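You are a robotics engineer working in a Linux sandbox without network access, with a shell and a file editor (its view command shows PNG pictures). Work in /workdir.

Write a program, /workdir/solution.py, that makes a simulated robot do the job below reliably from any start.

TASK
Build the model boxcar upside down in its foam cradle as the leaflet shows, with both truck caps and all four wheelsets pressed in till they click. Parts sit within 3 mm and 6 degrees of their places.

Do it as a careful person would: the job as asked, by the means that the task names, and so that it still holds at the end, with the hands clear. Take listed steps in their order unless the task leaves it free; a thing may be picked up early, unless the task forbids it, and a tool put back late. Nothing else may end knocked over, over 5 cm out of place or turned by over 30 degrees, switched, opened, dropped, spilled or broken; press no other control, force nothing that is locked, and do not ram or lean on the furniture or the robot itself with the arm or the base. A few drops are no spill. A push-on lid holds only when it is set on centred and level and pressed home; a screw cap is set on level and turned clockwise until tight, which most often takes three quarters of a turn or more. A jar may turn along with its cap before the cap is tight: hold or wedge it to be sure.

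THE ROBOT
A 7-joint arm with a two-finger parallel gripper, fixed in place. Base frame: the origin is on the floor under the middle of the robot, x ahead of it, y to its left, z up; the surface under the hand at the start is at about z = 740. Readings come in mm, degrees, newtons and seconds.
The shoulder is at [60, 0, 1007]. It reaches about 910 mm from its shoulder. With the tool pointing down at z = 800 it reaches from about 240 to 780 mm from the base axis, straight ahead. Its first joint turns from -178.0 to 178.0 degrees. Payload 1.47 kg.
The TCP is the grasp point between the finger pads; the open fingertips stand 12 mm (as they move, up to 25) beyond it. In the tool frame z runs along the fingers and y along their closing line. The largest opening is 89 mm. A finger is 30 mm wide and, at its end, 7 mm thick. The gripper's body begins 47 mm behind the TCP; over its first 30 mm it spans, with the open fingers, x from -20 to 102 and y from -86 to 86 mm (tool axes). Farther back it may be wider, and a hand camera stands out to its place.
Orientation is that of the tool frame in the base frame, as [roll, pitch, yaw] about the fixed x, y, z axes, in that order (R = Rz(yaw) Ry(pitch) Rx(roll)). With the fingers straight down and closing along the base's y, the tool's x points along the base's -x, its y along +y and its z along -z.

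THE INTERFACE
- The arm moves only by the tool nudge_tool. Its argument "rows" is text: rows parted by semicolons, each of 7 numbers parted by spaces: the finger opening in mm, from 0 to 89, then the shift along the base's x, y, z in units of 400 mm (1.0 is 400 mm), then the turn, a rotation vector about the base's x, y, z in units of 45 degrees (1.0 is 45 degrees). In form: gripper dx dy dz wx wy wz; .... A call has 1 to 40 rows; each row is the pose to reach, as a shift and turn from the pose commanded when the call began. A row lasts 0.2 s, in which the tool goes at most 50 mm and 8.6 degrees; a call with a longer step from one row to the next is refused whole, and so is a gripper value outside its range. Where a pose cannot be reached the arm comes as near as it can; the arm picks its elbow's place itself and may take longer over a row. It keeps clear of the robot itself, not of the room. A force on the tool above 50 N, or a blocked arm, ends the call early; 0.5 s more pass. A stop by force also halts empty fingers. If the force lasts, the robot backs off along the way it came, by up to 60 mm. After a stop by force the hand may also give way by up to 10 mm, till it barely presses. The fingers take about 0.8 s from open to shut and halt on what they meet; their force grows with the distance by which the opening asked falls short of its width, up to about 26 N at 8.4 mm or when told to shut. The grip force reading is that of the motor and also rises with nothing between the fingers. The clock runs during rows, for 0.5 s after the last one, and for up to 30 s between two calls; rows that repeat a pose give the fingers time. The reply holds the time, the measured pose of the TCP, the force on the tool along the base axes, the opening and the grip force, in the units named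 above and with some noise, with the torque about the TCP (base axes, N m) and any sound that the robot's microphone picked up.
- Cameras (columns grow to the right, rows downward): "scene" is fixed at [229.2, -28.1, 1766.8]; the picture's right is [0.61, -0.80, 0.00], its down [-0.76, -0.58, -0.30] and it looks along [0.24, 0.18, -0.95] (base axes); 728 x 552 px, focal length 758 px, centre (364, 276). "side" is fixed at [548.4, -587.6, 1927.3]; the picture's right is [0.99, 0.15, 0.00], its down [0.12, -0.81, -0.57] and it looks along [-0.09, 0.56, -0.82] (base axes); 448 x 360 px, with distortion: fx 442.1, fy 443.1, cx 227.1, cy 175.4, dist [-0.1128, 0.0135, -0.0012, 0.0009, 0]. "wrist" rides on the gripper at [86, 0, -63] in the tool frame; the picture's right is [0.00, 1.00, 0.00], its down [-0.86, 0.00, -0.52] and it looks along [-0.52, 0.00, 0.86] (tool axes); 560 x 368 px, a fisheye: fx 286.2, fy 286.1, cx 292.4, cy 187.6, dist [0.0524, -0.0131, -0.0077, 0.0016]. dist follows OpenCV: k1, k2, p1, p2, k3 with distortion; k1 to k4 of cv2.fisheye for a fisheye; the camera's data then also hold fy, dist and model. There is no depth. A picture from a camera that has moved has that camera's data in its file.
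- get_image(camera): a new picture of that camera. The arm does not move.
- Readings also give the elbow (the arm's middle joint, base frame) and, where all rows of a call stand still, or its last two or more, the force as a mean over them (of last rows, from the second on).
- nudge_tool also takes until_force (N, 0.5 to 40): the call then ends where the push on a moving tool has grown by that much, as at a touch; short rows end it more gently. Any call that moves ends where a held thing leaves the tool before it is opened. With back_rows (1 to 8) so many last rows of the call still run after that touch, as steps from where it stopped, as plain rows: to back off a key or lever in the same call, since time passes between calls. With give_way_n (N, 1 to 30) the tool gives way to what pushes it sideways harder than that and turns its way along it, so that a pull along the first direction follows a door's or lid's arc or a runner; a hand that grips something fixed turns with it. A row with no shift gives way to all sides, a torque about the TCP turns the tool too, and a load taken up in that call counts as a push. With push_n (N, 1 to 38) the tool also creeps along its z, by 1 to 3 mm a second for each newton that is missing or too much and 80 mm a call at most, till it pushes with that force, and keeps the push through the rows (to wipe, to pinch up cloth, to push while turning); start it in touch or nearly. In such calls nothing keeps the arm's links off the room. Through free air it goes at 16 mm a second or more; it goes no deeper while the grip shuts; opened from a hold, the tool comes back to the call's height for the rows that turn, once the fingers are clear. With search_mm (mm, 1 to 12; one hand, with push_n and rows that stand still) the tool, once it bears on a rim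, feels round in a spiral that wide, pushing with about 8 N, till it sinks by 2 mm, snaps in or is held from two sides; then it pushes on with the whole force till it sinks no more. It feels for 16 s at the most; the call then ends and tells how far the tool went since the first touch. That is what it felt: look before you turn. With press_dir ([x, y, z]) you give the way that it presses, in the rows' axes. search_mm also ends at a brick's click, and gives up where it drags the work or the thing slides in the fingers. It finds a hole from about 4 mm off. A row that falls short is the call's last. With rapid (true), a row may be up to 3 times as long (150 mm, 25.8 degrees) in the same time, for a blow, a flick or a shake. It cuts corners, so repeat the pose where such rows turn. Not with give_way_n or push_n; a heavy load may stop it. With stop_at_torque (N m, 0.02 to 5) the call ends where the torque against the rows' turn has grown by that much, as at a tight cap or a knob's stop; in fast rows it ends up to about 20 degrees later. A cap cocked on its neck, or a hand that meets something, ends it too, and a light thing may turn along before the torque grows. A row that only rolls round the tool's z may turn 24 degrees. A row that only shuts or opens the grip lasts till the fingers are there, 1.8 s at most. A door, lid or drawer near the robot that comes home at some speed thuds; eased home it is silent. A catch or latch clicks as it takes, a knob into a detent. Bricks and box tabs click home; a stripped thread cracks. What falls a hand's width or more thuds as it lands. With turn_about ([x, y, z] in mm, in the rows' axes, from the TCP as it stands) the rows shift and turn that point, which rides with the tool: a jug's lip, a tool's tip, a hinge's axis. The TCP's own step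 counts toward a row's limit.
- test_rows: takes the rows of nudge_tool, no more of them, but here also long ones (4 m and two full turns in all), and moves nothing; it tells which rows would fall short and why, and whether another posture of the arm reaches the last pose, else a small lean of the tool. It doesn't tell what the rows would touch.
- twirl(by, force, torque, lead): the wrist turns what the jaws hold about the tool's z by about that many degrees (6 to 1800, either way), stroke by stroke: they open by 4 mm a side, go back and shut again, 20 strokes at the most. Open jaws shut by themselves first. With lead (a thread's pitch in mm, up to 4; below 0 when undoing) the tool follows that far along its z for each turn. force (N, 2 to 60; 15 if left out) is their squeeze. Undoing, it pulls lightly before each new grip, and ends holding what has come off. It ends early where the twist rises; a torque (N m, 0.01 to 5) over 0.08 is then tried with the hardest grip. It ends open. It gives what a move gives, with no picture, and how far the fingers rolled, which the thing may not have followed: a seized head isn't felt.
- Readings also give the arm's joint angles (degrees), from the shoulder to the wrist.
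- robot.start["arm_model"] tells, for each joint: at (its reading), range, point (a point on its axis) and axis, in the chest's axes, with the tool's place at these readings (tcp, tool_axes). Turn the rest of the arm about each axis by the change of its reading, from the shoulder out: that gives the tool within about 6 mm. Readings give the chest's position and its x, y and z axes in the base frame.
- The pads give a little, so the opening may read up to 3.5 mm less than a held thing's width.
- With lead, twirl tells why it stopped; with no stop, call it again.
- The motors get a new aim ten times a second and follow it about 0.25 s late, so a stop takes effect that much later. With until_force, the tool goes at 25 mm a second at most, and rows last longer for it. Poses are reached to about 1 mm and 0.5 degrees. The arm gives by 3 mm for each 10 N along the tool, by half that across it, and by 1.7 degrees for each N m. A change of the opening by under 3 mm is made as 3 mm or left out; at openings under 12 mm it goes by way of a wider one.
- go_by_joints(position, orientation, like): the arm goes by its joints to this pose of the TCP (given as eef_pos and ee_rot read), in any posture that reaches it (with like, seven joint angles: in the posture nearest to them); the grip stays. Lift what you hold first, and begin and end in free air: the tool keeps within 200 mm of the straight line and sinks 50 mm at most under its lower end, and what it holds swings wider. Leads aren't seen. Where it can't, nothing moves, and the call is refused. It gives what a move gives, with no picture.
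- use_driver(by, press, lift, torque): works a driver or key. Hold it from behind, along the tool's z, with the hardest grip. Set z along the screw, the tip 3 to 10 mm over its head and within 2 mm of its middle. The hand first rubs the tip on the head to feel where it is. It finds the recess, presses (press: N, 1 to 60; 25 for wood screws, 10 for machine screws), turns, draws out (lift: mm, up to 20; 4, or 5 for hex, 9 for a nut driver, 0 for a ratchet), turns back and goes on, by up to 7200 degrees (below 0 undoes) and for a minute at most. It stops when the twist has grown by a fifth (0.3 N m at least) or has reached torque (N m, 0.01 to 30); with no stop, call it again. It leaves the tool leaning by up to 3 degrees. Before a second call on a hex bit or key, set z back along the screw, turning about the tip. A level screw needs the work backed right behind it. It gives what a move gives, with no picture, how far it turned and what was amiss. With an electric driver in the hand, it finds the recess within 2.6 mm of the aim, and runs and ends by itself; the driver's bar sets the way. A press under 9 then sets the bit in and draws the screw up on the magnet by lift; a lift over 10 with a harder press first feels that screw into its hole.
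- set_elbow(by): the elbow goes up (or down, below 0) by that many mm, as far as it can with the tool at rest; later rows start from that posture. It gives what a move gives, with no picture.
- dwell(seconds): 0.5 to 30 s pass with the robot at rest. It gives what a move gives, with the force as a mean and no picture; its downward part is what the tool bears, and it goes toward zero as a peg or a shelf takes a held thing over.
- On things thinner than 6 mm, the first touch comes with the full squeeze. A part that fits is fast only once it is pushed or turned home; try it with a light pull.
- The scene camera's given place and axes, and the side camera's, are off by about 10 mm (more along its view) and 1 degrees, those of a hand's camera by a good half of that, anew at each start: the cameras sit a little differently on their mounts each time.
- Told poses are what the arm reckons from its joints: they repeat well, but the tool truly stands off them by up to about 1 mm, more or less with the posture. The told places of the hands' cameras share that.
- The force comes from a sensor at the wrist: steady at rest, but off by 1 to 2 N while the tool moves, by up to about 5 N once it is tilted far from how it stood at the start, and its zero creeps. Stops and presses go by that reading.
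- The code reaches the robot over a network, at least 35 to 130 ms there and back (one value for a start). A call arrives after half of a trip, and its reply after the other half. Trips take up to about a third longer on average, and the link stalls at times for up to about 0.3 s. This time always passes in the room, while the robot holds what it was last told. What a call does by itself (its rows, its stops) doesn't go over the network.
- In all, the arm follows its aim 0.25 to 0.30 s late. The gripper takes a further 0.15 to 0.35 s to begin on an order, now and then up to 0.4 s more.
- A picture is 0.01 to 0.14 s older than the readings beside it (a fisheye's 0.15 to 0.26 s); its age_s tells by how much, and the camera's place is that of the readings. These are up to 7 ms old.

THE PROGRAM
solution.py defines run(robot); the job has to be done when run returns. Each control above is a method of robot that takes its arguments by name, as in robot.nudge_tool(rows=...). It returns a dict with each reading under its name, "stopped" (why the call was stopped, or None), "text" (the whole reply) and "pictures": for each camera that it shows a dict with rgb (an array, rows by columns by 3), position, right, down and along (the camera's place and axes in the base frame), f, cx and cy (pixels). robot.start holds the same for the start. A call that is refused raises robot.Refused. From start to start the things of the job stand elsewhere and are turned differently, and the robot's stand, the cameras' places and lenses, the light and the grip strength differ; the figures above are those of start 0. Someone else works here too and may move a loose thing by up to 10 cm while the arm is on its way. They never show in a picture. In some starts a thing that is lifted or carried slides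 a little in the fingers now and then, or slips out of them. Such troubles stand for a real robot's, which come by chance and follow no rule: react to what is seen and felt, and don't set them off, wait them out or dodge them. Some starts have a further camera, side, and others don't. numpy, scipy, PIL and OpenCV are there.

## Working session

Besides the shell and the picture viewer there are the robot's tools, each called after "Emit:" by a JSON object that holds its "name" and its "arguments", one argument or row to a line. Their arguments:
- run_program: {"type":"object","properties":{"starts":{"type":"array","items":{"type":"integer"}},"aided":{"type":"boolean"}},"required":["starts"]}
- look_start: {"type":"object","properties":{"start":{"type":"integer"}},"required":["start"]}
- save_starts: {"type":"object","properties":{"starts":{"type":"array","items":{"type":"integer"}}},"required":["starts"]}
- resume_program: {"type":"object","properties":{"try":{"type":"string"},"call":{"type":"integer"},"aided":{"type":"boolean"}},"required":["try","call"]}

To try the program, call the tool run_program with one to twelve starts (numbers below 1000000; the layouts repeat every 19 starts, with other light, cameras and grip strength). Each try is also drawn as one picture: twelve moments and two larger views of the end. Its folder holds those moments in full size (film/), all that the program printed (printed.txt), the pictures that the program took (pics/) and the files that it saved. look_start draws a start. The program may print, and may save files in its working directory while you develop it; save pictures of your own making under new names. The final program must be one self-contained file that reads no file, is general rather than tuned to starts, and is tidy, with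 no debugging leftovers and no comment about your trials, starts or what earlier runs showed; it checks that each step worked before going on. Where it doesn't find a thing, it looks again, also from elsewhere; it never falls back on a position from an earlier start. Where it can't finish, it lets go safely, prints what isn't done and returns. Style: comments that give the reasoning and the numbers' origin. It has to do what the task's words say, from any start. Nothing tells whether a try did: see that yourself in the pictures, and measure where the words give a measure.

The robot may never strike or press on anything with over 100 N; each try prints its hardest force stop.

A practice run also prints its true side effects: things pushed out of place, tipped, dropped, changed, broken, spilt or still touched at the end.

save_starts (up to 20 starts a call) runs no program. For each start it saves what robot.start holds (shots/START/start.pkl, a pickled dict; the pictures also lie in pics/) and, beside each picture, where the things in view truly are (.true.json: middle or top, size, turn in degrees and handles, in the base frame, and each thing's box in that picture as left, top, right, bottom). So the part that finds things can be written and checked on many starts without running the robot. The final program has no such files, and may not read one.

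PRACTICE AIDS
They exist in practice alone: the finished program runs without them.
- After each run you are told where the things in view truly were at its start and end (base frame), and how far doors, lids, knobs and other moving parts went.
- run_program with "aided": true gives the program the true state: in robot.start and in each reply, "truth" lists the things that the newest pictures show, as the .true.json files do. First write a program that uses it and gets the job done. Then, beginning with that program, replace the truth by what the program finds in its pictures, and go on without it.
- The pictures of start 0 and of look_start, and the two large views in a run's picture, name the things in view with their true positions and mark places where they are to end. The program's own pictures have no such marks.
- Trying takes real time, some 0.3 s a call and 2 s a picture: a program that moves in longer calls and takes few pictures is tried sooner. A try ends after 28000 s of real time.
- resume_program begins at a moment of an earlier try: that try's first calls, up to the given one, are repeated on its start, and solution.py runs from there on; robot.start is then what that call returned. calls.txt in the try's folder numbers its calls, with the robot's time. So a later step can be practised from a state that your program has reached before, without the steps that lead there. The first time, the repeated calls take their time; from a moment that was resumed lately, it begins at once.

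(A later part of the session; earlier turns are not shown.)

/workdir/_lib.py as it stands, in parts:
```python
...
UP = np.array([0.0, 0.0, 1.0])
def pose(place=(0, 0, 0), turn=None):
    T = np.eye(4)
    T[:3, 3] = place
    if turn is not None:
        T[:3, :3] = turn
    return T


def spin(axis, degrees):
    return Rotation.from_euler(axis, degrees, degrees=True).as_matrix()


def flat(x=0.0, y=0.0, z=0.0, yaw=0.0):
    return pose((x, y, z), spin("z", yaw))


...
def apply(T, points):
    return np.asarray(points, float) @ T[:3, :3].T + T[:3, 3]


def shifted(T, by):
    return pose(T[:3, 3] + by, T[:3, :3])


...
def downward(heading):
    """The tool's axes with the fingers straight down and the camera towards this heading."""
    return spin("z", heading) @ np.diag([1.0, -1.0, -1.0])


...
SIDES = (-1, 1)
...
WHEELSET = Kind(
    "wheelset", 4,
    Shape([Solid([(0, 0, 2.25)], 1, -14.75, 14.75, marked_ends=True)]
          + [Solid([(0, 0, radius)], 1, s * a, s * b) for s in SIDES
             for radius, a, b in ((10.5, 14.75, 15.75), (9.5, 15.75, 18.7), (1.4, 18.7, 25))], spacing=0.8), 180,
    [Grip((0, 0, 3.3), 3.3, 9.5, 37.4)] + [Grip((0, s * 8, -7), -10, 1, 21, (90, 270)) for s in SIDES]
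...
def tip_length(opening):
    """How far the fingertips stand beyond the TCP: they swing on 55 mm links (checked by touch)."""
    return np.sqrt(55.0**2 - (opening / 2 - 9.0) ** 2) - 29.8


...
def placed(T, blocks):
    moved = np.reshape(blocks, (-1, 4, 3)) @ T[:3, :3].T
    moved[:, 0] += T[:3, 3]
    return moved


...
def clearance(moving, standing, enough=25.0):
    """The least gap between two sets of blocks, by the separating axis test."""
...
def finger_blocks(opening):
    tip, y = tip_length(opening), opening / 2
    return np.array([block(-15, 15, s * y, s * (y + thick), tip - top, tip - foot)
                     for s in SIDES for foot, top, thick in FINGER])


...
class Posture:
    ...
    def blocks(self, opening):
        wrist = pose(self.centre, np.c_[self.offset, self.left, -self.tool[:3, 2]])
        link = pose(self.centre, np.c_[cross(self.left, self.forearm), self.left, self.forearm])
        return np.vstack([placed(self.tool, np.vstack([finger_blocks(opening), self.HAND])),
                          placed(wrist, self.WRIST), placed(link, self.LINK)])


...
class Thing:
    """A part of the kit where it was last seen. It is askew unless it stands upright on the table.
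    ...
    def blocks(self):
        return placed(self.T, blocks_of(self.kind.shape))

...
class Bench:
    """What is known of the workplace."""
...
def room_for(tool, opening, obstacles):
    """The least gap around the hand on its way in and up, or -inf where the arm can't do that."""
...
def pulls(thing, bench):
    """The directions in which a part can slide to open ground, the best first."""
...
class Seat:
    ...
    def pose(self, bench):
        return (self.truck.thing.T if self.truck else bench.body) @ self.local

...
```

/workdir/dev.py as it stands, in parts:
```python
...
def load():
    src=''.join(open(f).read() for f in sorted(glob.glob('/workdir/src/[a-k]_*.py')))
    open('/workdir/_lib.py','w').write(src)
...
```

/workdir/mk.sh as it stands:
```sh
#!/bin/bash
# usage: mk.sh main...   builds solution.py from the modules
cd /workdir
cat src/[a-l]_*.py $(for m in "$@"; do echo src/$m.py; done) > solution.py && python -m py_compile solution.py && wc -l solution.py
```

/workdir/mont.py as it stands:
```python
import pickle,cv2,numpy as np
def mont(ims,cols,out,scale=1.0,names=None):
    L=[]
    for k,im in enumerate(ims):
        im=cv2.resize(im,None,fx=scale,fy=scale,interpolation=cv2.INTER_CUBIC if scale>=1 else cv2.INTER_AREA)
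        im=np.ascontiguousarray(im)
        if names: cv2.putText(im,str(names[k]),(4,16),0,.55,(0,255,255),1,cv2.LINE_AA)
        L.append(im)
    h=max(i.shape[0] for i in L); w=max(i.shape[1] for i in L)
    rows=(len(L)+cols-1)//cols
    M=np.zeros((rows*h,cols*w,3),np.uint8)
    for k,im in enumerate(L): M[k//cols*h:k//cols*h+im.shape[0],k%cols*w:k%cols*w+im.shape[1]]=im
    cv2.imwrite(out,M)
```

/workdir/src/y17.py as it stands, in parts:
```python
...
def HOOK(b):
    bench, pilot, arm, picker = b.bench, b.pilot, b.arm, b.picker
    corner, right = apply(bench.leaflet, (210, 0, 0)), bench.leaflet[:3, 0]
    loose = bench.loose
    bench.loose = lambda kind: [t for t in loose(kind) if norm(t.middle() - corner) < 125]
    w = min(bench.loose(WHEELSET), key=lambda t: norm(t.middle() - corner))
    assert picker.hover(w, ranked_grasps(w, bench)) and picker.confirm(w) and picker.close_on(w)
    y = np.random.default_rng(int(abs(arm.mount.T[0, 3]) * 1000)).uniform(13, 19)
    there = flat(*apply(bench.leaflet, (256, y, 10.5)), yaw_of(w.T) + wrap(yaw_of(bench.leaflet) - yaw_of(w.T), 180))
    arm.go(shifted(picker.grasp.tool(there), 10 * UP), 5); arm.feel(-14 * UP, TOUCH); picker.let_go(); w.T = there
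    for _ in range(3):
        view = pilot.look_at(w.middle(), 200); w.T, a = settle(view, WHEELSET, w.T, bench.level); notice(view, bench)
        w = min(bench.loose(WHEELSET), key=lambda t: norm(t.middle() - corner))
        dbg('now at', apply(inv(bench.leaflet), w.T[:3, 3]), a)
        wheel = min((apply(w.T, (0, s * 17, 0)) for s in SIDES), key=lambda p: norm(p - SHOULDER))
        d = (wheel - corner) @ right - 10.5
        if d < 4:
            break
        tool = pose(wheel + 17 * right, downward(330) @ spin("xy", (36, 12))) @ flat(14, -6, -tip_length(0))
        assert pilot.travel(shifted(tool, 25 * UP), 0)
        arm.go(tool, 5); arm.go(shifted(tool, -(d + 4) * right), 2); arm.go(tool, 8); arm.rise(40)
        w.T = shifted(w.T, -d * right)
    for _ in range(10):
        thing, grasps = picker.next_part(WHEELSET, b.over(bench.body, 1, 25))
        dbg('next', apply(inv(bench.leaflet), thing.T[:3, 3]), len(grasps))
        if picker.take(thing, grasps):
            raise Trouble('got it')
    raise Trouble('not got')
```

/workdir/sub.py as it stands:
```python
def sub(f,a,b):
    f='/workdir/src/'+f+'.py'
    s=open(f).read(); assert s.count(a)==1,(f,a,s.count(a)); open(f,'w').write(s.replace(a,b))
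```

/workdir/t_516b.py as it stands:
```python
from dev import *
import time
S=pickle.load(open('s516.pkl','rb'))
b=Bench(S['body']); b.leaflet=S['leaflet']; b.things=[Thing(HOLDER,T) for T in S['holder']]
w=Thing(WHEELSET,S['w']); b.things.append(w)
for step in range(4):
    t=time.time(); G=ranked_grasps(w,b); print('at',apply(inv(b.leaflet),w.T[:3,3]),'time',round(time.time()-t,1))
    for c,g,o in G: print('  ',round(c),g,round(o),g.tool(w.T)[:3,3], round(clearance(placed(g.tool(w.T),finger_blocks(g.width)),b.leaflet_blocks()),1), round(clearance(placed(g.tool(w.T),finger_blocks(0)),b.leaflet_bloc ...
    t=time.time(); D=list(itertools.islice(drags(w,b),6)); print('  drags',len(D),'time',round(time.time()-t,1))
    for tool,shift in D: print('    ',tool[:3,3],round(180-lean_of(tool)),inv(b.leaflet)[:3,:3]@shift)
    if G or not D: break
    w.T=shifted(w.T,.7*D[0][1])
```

```bash
cd /workdir; cat > t_516i.py <<'E'
from dev import *
import _lib, multiprocessing as mp
S=pickle.load(open('s516.pkl','rb'))
def job(a):
    off,x,y,yaw=a
    sh=lambda T: shifted(T,np.array([off,0,0.]))
    b=Bench(sh(S['body'])); b.leaflet=sh(S['leaflet'])
    w=Thing(WHEELSET,b.leaflet@flat(x,y,10.5,yaw)); b.things=[w]; ob=b.blocks(without=[w]); out=[]
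    ways=[v for v in pulls(w,b) if abs(v@w.T[:3,1])<.3]
    for o in (0,3):
      top=apply(w.T,(np.sign(x)*o,-17,9.5-(o>0)*.5))
      for roll,(tilt,slide),h in itertools.product((0,12,-12,24,-24,36,-36,48,-48,60,-60),((12,14),(-12,-14),(24,14),(-24,-14),(36,14),(-36,-14),(48,14),(60,14)),range(0,360,15)):
        tool=pose(top, downward(h) @ spin("xy", (roll, tilt)))@ flat(slide, -6 * np.sign(roll), -tip_length(0))
        r=room_for(tool,0,ob)
        if r>-3 and clearance(placed(shifted(tool, 2 * UP), finger_blocks(0)), w.blocks())>0: out.append((round(float(r),1),o,roll,tilt,h))
    out.sort(reverse=True)
    return a,len(ways),[q for q in out if q[1]==0][:4],[q for q in out if q[1]==3][:3]
with mp.Pool(4) as P:
    for r in P.imap(job,[(0,222,16,0),(0,220,26,-16),(0,225,20,-17),(0,220,36,0),(0,220,60,0),(-100,220,16,0),(-100,220,36,0),(-100,220,60,0),(0,-220,16,0),(0,-220,36,0)]): print(*r,sep='  ',flush=True)
E
time OMP_NUM_THREADS=1 timeout 120 python t_516i.py
```

```text
(0, 222, 16, 0)  3  [(5.4, 0, -48, 60, 135), (5.3, 0, 60, 36, 0), (5.3, 0, 48, 60, 30), (5.2, 0, 60, 36, 15)]  [(7.4, 3, 60, 36, 15), (6.7, 3, 60, 36, 0), (6.6, 3, 60, 24, 0)]
(0, 220, 26, -16)  3  []  [(-1.7, 3, 36, 12, 330), (-1.7, 3, -36, -12, 150), (-1.9, 3, 60, 12, 345)]
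(0, 225, 20, -17)  3  [(1.5, 0, 60, 48, 15), (0.8, 0, 60, 36, 15), (0.7, 0, 36, 12, 330), (0.7, 0, -36, -12, 150)]  [(3.6, 3, 36, 12, 330), (3.6, 3, -36, -12, 150), (3.5, 3, 60, 36, 15)]
(0, 220, 36, 0)  3  [(-0.1, 0, 60, 12, 345), (-0.1, 0, -60, -12, 165), (-0.3, 0, 48, 12, 330), (-0.3, 0, -48, -12, 150)]  [(2.9, 3, 60, 12, 345), (2.9, 3, -60, -12, 165), (2.7, 3, 48, 12, 330)]
(0, 220, 60, 0)  3  [(-0.1, 0, 60, 12, 345), (-0.1, 0, -60, -12, 165), (-0.9, 0, 60, 12, 0), (-0.9, 0, -60, -12, 180)]  [(2.9, 3, 60, 12, 345), (2.9, 3, -60, -12, 165), (2.1, 3, 60, 12, 0)]
(-100, 220, 16, 0)  3  [(4.2, 0, 48, 60, 30), (4.1, 0, -60, 36, 150), (3.7, 0, 60, 36, 15), (3.7, 0, 60, 24, 0)]  [(5.9, 3, 60, 36, 15), (5.5, 3, 60, 24, 15), (5.5, 3, 48, 60, 30)]
(-100, 220, 36, 0)  3  [(-0.9, 0, 60, 12, 0), (-0.9, 0, 48, 12, 345), (-0.9, 0, -48, -12, 165), (-0.9, 0, -60, -12, 180)]  [(2.1, 3, 60, 12, 0), (2.1, 3, 48, 12, 345), (2.1, 3, -48, -12, 165)]
(-100, 220, 60, 0)  3  [(-0.9, 0, 60, 12, 0), (-0.9, 0, -60, -12, 180), (-2.3, 0, 48, 12, 0), (-2.3, 0, -48, -12, 180)]  [(2.1, 3, 60, 12, 0), (2.1, 3, -60, -12, 180), (0.7, 3, 48, 12, 0)]
(0, -220, 16, 0)  3  [(-0.6, 0, -24, 24, 135), (-1.3, 0, 36, -12, 270), (-1.3, 0, -36, 12, 90), (-2.0, 0, -36, -12, 120)]  [(0.5, 3, 36, -12, 270), (0.5, 3, -36, 12, 90), (-0.8, 3, -24, 24, 135)]
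(0, -220, 36, 0)  3  [(-2.3, 0, 48, -12, 270), (-2.3, 0, -48, 12, 90)]  [(-0.2, 3, 36, -12, 270), (-0.2, 3, -36, 12, 90), (-2.9, 3, 24, -24, 225)]
real	0m18.176s
user	0m33.568s
sys	0m0.135s
```

```bash
cd /workdir; python - <<'E'
from sub import sub
sub('i_grasp','''        # Hard up against something, only a wheel's top may be within reach. By that it can be rolled.
        rolling = [way for way in ways if abs(way @ thing.T[:3, 1]) < 0.3]
        manners.append((15, [(0, s * 17, 9.5) for s in SIDES], rolling, leaning, (24, -24, 36, -36)))
''','''        # Hard up against something, only a wheel's top or shoulder may be within reach. By that it is rolled.
        treads = [(x, s * 17, np.sqrt(9.5**2 - x**2)) for x in (0, -3, 3) for s in SIDES]
        rolling = [way for way in ways if abs(way @ thing.T[:3, 1]) < 0.3]
        manners.append((15, treads, rolling, (*leaning, (36, 14)), (36, -36, 48, -48, 60, -60)))
''')
E
python t_516b.py | head -6
sed -i 's/for _ in range(10):/for _ in range(7):/; s/-(d + 4) \* right), 2); arm.go(tool, 8)/-(d + 5.5) * right), 1.5); arm.go(shifted(tool, -(d - 6) * right), 2)/' src/y17.py; ./mk.sh y17 z_log
```

```text
at [221.91  16.48  10.5 ] time 1.5
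  drags 3 time 3.0
     [726.67 182.36 786.03] 38 [14.49 -3.88  0.  ]
     [726.67 182.36 786.03] 38 [15.    0.01  0.  ]
     [726.67 182.36 786.03] 38 [14.49  3.89  0.  ]
at [232.06  13.77  10.5 ] time 1.1
2660 solution.py
```

Emit:
{"name": "run_program", "arguments": {
  "starts": [440,459,478,497]
}}

```text
start 440: the program ran to its end; ended at 182 s after 82 calls; force stops 0; side effects: none; picture: runs/062_start440/film.png
truly, at the start (base frame, mm): steel weight middle [416.0, 544.0, 744.0], turned -109.0 degrees; underframe middle [422.0, 193.0, 746.0], turned 138.0 degrees; knuckle coupler middle [317.0, 438.0, 745.0], turned 170.0 degrees; truck frame middle [557.0, 177.0, 748.0], turned 132.0 degrees; knuckle coupler middle [434.0, 295.0, 745.0], turned 97.0 degrees; truck frame middle [739.0, 75.0, 748.0], turned -105.0 degrees; truck cap middle [194.0, 471.0, 745.0], turned 114.0 degrees; wheelset middle [655.0, -80.0, 750.0], turned 140.0 degrees; wheelset middle [786.0, 197.0, 750.0], turned -39.0 degrees; truck cap middle [392.0, 455.0, 745.0], turned -31.0 degrees; wheelset middle [745.0, -36.0, 750.0], turned 68.0 degrees; wheelset middle [880.0, 111.0, 750.0], turned 32.0 degrees; boxcar body middle [530.0, 304.0, 785.0], turned -45.0 degrees; hinge middle [218.0, 764.0, 1101.0], turned -37.0 degrees; boxcar leaflet middle [627.0, 396.0, 885.0], turned -45.0 degrees
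truly, at the end (base frame, mm): steel weight middle [416.0, 544.0, 744.0], turned -109.0 degrees; underframe middle [422.0, 193.0, 746.0], turned 138.0 degrees; knuckle coupler middle [317.0, 438.0, 745.0], turned 170.0 degrees; truck frame middle [557.0, 177.0, 748.0], turned 132.0 degrees; knuckle coupler middle [434.0, 295.0, 745.0], turned 97.0 degrees; truck frame middle [739.0, 75.0, 748.0], turned -105.0 degrees; truck cap middle [194.0, 471.0, 745.0], turned 114.0 degrees; wheelset middle [655.0, -80.0, 750.0], turned 140.0 degrees; wheelset middle [680.0, 156.0, 750.0], turned -96.0 degrees; truck cap middle [392.0, 455.0, 745.0], turned -31.0 degrees; wheelset middle [745.0, -36.0, 750.0], turned 68.0 degrees; wheelset middle [880.0, 111.0, 750.0], turned 32.0 degrees; boxcar leaflet middle [627.0, 396.0, 885.0], turned -45.0 degrees; boxcar body middle [530.0, 304.0, 785.0], turned -45.0 degrees; wheelset holder middle [629.0, 50.0, 743.0], turned -45.0 degrees
Stopped: got it.
Not done: steel weight, underframe, coupler at the left end, coupler at the right end, truck frame at the left end, truck frame at the right end, truck cap at the left end, truck cap at the right end, wheelset at the left end, wheelset at the left end, wheelset at the right end, wheelset at the right end.
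cpu 71 calls 82 pics 14

start 459: the program ran to its end; ended at 330 s after 138 calls; force stops 0; side effects: none; picture: runs/062_start459/film.png
truly, at the start (base frame, mm): steel weight middle [416.0, 544.0, 744.0], turned -109.0 degrees; underframe middle [422.0, 193.0, 746.0], turned 138.0 degrees; knuckle coupler middle [317.0, 438.0, 745.0], turned 170.0 degrees; truck frame middle [557.0, 177.0, 748.0], turned 132.0 degrees; knuckle coupler middle [434.0, 295.0, 745.0], turned 97.0 degrees; truck frame middle [739.0, 75.0, 748.0], turned -105.0 degrees; truck cap middle [194.0, 471.0, 745.0], turned 114.0 degrees; wheelset middle [655.0, -80.0, 750.0], turned 140.0 degrees; wheelset middle [786.0, 197.0, 750.0], turned -39.0 degrees; truck cap middle [392.0, 455.0, 745.0], turned -31.0 degrees; wheelset middle [745.0, -36.0, 750.0], turned 68.0 degrees; wheelset middle [880.0, 111.0, 750.0], turned 32.0 degrees; boxcar leaflet middle [627.0, 396.0, 885.0], turned -45.0 degrees; boxcar body middle [530.0, 304.0, 785.0], turned -45.0 degrees
truly, at the end (base frame, mm): steel weight middle [416.0, 544.0, 744.0], turned -109.0 degrees; underframe middle [422.0, 193.0, 746.0], turned 138.0 degrees; knuckle coupler middle [317.0, 438.0, 745.0], turned 170.0 degrees; truck frame middle [557.0, 177.0, 748.0], turned 132.0 degrees; knuckle coupler middle [434.0, 295.0, 745.0], turned 97.0 degrees; truck frame middle [782.0, 5.0, 748.0], turned -100.0 degrees; truck cap middle [194.0, 471.0, 745.0], turned 114.0 degrees; wheelset middle [655.0, -80.0, 750.0], turned 140.0 degrees; wheelset middle [679.0, 157.0, 750.0], turned -97.0 degrees; truck cap middle [392.0, 455.0, 745.0], turned -31.0 degrees; wheelset middle [745.0, -36.0, 750.0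], turned 68.0 degrees; wheelset middle [880.0, 111.0, 750.0], turned 32.0 degrees; boxcar leaflet middle [627.0, 396.0, 885.0], turned -45.0 degrees; boxcar body middle [530.0, 304.0, 785.0], turned -45.0 degrees; wheelset holder middle [629.0, 50.0, 743.0], turned -45.0 degrees
Stopped: got it.
Not done: steel weight, underframe, coupler at the left end, coupler at the right end, truck frame at the left end, truck frame at the right end, truck cap at the left end, truck cap at the right end, wheelset at the left end, wheelset at the left end, wheelset at the right end, wheelset at the right end.
cpu 112 calls 138 pics 20

start 478: the program ran to its end; ended at 316 s after 132 calls; force stops 0; side effects: none; picture: runs/062_start478/film.png
truly, at the start (base frame, mm): steel weight middle [416.0, 544.0, 744.0], turned -109.0 degrees; underframe middle [422.0, 193.0, 746.0], turned 138.0 degrees; knuckle coupler middle [317.0, 438.0, 745.0], turned 170.0 degrees; truck frame middle [557.0, 177.0, 748.0], turned 132.0 degrees; knuckle coupler middle [434.0, 295.0, 745.0], turned 97.0 degrees; truck frame middle [739.0, 75.0, 748.0], turned -105.0 degrees; truck cap middle [194.0, 471.0, 745.0], turned 114.0 degrees; wheelset middle [655.0, -80.0, 750.0], turned 140.0 degrees; wheelset middle [786.0, 197.0, 750.0], turned -39.0 degrees; truck cap middle [392.0, 455.0, 745.0], turned -31.0 degrees; wheelset middle [745.0, -36.0, 750.0], turned 68.0 degrees; wheelset middle [880.0, 111.0, 750.0], turned 32.0 degrees; boxcar body middle [530.0, 304.0, 785.0], turned -45.0 degrees; boxcar leaflet middle [627.0, 396.0, 885.0], turned -45.0 degrees; wheelset holder middle [629.0, 50.0, 743.0], turned -45.0 degrees
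truly, at the end (base frame, mm): steel weight middle [416.0, 544.0, 744.0], turned -109.0 degrees; underframe middle [422.0, 193.0, 746.0], turned 138.0 degrees; knuckle coupler middle [317.0, 438.0, 745.0], turned 170.0 degrees; truck frame middle [557.0, 177.0, 748.0], turned 132.0 degrees; knuckle coupler middle [434.0, 295.0, 745.0], turned 97.0 degrees; truck frame middle [739.0, 75.0, 748.0], turned -105.0 degrees; truck cap middle [194.0, 471.0, 745.0], turned 114.0 degrees; wheelset middle [655.0, -80.0, 750.0], turned 140.0 degrees; wheelset middle [681.0, 153.0, 750.0], turned 110.0 degrees; truck cap middle [392.0, 455.0, 745.0], turned -31.0 degrees; wheelset middle [745.0, -36.0, 750.0], turned 68.0 degrees; wheelset middle [880.0, 111.0, 750.0], turned 32.0 degrees; boxcar leaflet middle [627.0, 396.0, 885.0], turned -45.0 degrees; boxcar body middle [530.0, 304.0, 785.0], turned -45.0 degrees; wheelset holder middle [629.0, 50.0, 743.0], turned -45.0 degrees
Stopped: not got.
Not done: steel weight, underframe, coupler at the left end, coupler at the right end, truck frame at the left end, truck frame at the right end, truck cap at the left end, truck cap at the right end, wheelset at the left end, wheelset at the left end, wheelset at the right end, wheelset at the right end.
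cpu 117 calls 132 pics 20

start 497: the program ran to its end; ended at 191 s after 83 calls; force stops 0; side effects: none; picture: runs/062_start497/film.png
truly, at the start (base frame, mm): steel weight middle [416.0, 544.0, 744.0], turned -109.0 degrees; underframe middle [422.0, 193.0, 746.0], turned 138.0 degrees; knuckle coupler middle [317.0, 438.0, 745.0], turned 170.0 degrees; truck frame middle [557.0, 177.0, 748.0], turned 132.0 degrees; knuckle coupler middle [434.0, 295.0, 745.0], turned 97.0 degrees; truck frame middle [739.0, 75.0, 748.0], turned -105.0 degrees; truck cap middle [194.0, 471.0, 745.0], turned 114.0 degrees; wheelset middle [655.0, -80.0, 750.0], turned 140.0 degrees; wheelset middle [786.0, 197.0, 750.0], turned -39.0 degrees; truck cap middle [392.0, 455.0, 745.0], turned -31.0 degrees; wheelset middle [745.0, -36.0, 750.0], turned 68.0 degrees; wheelset middle [880.0, 111.0, 750.0], turned 32.0 degrees; coach bolt middle [29.0, 685.0, 1109.0], turned -18.0 degrees; hinge middle [218.0, 764.0, 1101.0], turned -37.0 degrees
truly, at the end (base frame, mm): steel weight middle [416.0, 544.0, 744.0], turned -109.0 degrees; underframe middle [422.0, 193.0, 746.0], turned 138.0 degrees; knuckle coupler middle [317.0, 438.0, 745.0], turned 170.0 degrees; truck frame middle [557.0, 177.0, 748.0], turned 132.0 degrees; knuckle coupler middle [434.0, 295.0, 745.0], turned 97.0 degrees; truck frame middle [739.0, 75.0, 748.0], turned -105.0 degrees; truck cap middle [194.0, 471.0, 745.0], turned 114.0 degrees; wheelset middle [655.0, -80.0, 750.0], turned 140.0 degrees; wheelset middle [681.0, 156.0, 750.0], turned -105.0 degrees; truck cap middle [392.0, 455.0, 745.0], turned -31.0 degrees; wheelset middle [745.0, -36.0, 750.0], turned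 68.0 degrees; wheelset middle [880.0, 111.0, 750.0], turned 32.0 degrees; boxcar body middle [530.0, 304.0, 785.0], turned -45.0 degrees; boxcar leaflet middle [627.0, 396.0, 885.0], turned -45.0 degrees; wheelset holder middle [629.0, 50.0, 743.0], turned -45.0 degrees
Stopped: got it.
Not done: steel weight, underframe, coupler at the left end, coupler at the right end, truck frame at the left end, truck frame at the right end, truck cap at the left end, truck cap at the right end, wheelset at the left end, wheelset at the left end, wheelset at the right end, wheelset at the right end.
cpu 70 calls 83 pics 14
```

```bash
cd /workdir; for d in runs/062_*; do echo == $d; cut -c1-200 $d/dev.txt | grep -v "^ *File\|^    \|things" | tail -n +4 | head -34; done
```

```text
== runs/062_start440
52 now at [249.75  12.94  10.5 ] 0.6187931184614639
63 now at [237.41   6.38  10.5 ] 0.2566539034392909
63 next [237.41   6.38  10.5 ] 4
67 approach wheelset w37.4 turn 180 tilt -24 slide 0 skew 0 moved [ 0.43  0.54 -0.   -0.38 -0.02  0.75] agree 0.66 True
70 down False -0.05
71 shut 37.2 37.4
72 Traceback (most recent call last):
<run_path>.Trouble: got it

75 set down [217.2   -7.63  35.75] lean 24 -> 0 True 0.1 37.2
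== runs/062_start459
53 now at [249.73  17.63  10.5 ] 0.7160969078005832
64 now at [223.03  20.88  10.5 ] 0.6238764962702327
64 next [223.03  20.88  10.5 ] 0
69 approach wheelset w21 turn 90 tilt 34 slide 5 skew 0 moved [ 0.09 -0.32  0.01 -0.87  0.1   0.87] agree 0.75 True
75 drag wheelset [  3.88 -14.49   0.  ] None [  3.74 -14.22  -2.31]
76 next [231.91  15.97  10.5 ] 0
80 approach wheelset w21 turn 90 tilt 34 slide 5 skew 0 moved [ 6.44 -1.16  0.02 -0.74 -0.02 -2.56] agree 0.69 True
86 drag wheelset [  3.88 -14.49   0.  ] None [  3.77 -15.08  -2.33]
87 next [235.43  13.41  10.5 ] 0
91 approach wheelset w21 turn 90 tilt 34 slide 5 skew 0 moved [ 3.43 -0.11  0.   -0.97 -0.19 -2.07] agree 0.74 True
97 drag wheelset [-10.61 -10.61   0.  ] None [-9.7  -9.76  1.74]
98 next [232.23   5.09  10.5 ] 4
102 approach wheelset w4 turn 180 tilt -12 slide 0 skew 0 moved [-0.35 -6.4  -0.11  1.7   0.    0.87] agree 0.76 True
102 next [235.01  10.87  10.5 ] 3
105 approach wheelset w4 turn 0 tilt 43 slide 9 skew -30 moved [ 0.    0.02 -0.    0.67  0.26 -0.81] agree 0.76 True
108 down False -0.69
109 shut 4.1 4
113 set down [208.49 -20.69  42.13] lean 43 -> 0 True 0.6 4.1
115 next [205.69 -64.98  10.5 ] 4
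119 approach wheelset w37.4 turn 180 tilt 0 slide 0 skew 0 moved [ -6.61   2.5    0.     0.73  -0.18 -29.39] agree 0.78 True
119 next [210.84 -69.82  10.5 ] 4
123 approach wheelset w37.4 turn 180 tilt 0 slide 0 skew 0 moved [-0.01 -0.19  0.   -1.83 -0.04 -1.16] agree 0.74 True
126 down False -0.18
127 shut 37.3 37.4
128 Traceback (most recent call last):
<run_path>.Trouble: got it

132 set down [210.     1.    38.14] lean 0 -> 0 True 0.7 37.3
== runs/062_start478
55 now at [261.86  14.24  10.5 ] 0.6755038225028965
66 now at [222.65  18.75  10.5 ] 0.6726121929499547
66 next [222.65  18.75  10.5 ] 0
70 approach wheelset w21 turn 90 tilt 34 slide 5 skew 0 moved [ 0.11  0.11 -0.    0.16  0.03  0.84] agree 0.75 True
77 drag wheelset [  7.5  -12.99   0.  ] None [  7.77 -13.34  -1.52]
78 next [232.98  15.9   10.5 ] 2
83 approach wheelset w4 turn 0 tilt 43 slide 9 skew -30 moved [ 3.26 -0.1   0.    0.33 -0.05 -2.21] agree 0.77 True
83 next [229.76  16.45  10.5 ] 0
87 approach wheelset w4 turn 0 tilt 43 slide 9 skew -30 moved [-0.07 -0.21  0.   -0.97 -0.01 -0.45] agree 0.81 True
93 drag wheelset [-10.61 -10.61   0.  ] None [-9.41 -9.89  0.52]
94 next [230.11   7.09  10.5 ] 4
98 approach wheelset w4 turn 180 tilt -12 slide 0 skew -15 moved [ 2.56 -6.88  0.01  0.3   0.01  1.5 ] agree 0.76 True
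98 next [228.85  14.32  10.5 ] 0
102 approach wheelset w4 turn 180 tilt -12 slide 0 skew -15 moved [-0.59  0.59 -0.    0.65 -0.   -0.5 ] agree 0.75 True
108 drag wheelset [-10.61 -10.61   0.  ] None [ -9.49 -10.73  -0.23]
109 next [229.95   3.63  10.5 ] 4
113 approach wheelset w4 turn 180 tilt -12 slide 0 skew -15 moved [ 2.91 -5.29  0.09 -0.54 -0.   -0.74] agree 0.76 True
116 down False -0.46
117 shut 4.0 4
121 set down [211.67 -17.63  41.13] lean 12 -> 0 True 0.3 4.0
123 next [206.  -65.   10.5] 4
128 approach wheelset w37.4 turn 180 tilt 0 slide 0 skew 0 moved [ -3.36   0.01   0.    -0.48   0.07 -15.05] agree 0.75 True
128 Traceback (most recent call last):
<run_path>.Trouble: not got

== runs/062_start497
55 now at [251.04  13.19  10.5 ] 0.7459307938277413
66 now at [213.94  16.19  10.5 ] 0.2404654698183657
66 next [241.26   5.69  10.5 ] 4
69 approach wheelset w37.4 turn 0 tilt 50 slide 0 skew 0 moved [ 0.09  0.23 -0.   -0.34  0.    0.03] agree 0.7 True
72 down False -0.82
73 shut 36.8 37.4
74 Traceback (most recent call last):
<run_path>.Trouble: got it

77 set down [220.32 -17.49  28.27] lean 50 -> 0 True -0.5 36.8
```

```bash
cd /workdir; python strip.py solution.py; cp solution.py v/final_063.py; diff v/final_057.py solution.py; awk 'length>120' solution.py | wc -l; grep -n "dbg\|NOTE\|HOOK\|open(\|pickle\|truth" solution.py | head; python -m py_compile solution.py && echo ok
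```

```text
2565 lines; leftovers []
long []
1459,1460c1459,1462
<     def suits(self, _tool, _obstacles):
<         return self.passes
---
>     def suits(self, tool, obstacles):
>         """Whether the jaws shut on nothing but the part. Skewed ones have far to go, past a corner maybe."""
>         swept = np.vstack([finger_blocks(width) for width in np.arange(self.width, self.span + 1, 10)])
>         return self.passes and clearance(placed(tool, swept), obstacles) > -2  # within the blocks' margin
1640,1643c1642,1651
<     for stroke, holds, rolls in (
<             (24, ((0, 0),), (0,)),
<             (15, ((0, 10), (0, -10), (12, 14), (-12, -14), (24, 14), (-24, -14), (34, 14), (48, 14)), (0,)),
<             (15, ((0, 0), (12, 14), (-12, -14), (24, 14), (-24, -14), (40, 14)), (12, -12, 24, -24))):
---
>     leaning = ((12, 14), (-12, -14), (24, 14), (-24, -14))
>     manners = [(24, tops, ways, ((0, 0),), (0,)),
>                (15, tops, ways, ((0, 10), (0, -10), *leaning, (34, 14), (48, 14)), (0,)),
>                (15, tops, ways, ((0, 0), *leaning, (40, 14)), (12, -12, 24, -24))]
>     if kind is WHEELSET and not thing.askew:
>         # Hard up against something, only a wheel's top or shoulder may be within reach. By that it is rolled.
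>         treads = [(x, s * 17, np.sqrt(9.5**2 - x**2)) for x in (0, -3, 3) for s in SIDES]
>         rolling = [way for way in ways if abs(way @ thing.T[:3, 1]) < 0.3]
>         manners.append((15, treads, rolling, (*leaning, (36, 14)), (36, -36, 48, -48, 60, -60)))
>     for stroke, tops, ways, holds, rolls in manners:
1646c1654
<                  for top, roll, (tilt, slide), heading in itertools.product(tops, rolls, holds, range(0, 360, 20)))
---
>                  for top, roll, (tilt, slide), heading in itertools.product(tops, rolls, holds, range(0, 360, 15)))
2088c2096,2097
<         if room_for(grasp.tool(thing.T), self.opening, self.bench.blocks(without=[thing])) < -0.5:
---
>         tool, obstacles = grasp.tool(thing.T), self.bench.blocks(without=[thing])
>         if room_for(tool, self.opening, obstacles) < -0.5 or not grasp.suits(tool, obstacles):
2092c2101
<         goal = grasp.tool(thing.T) @ flat(z=tip_length(grasp.width) - longest)
---
>         goal = tool @ flat(z=tip_length(grasp.width) - longest)
0
ok
```

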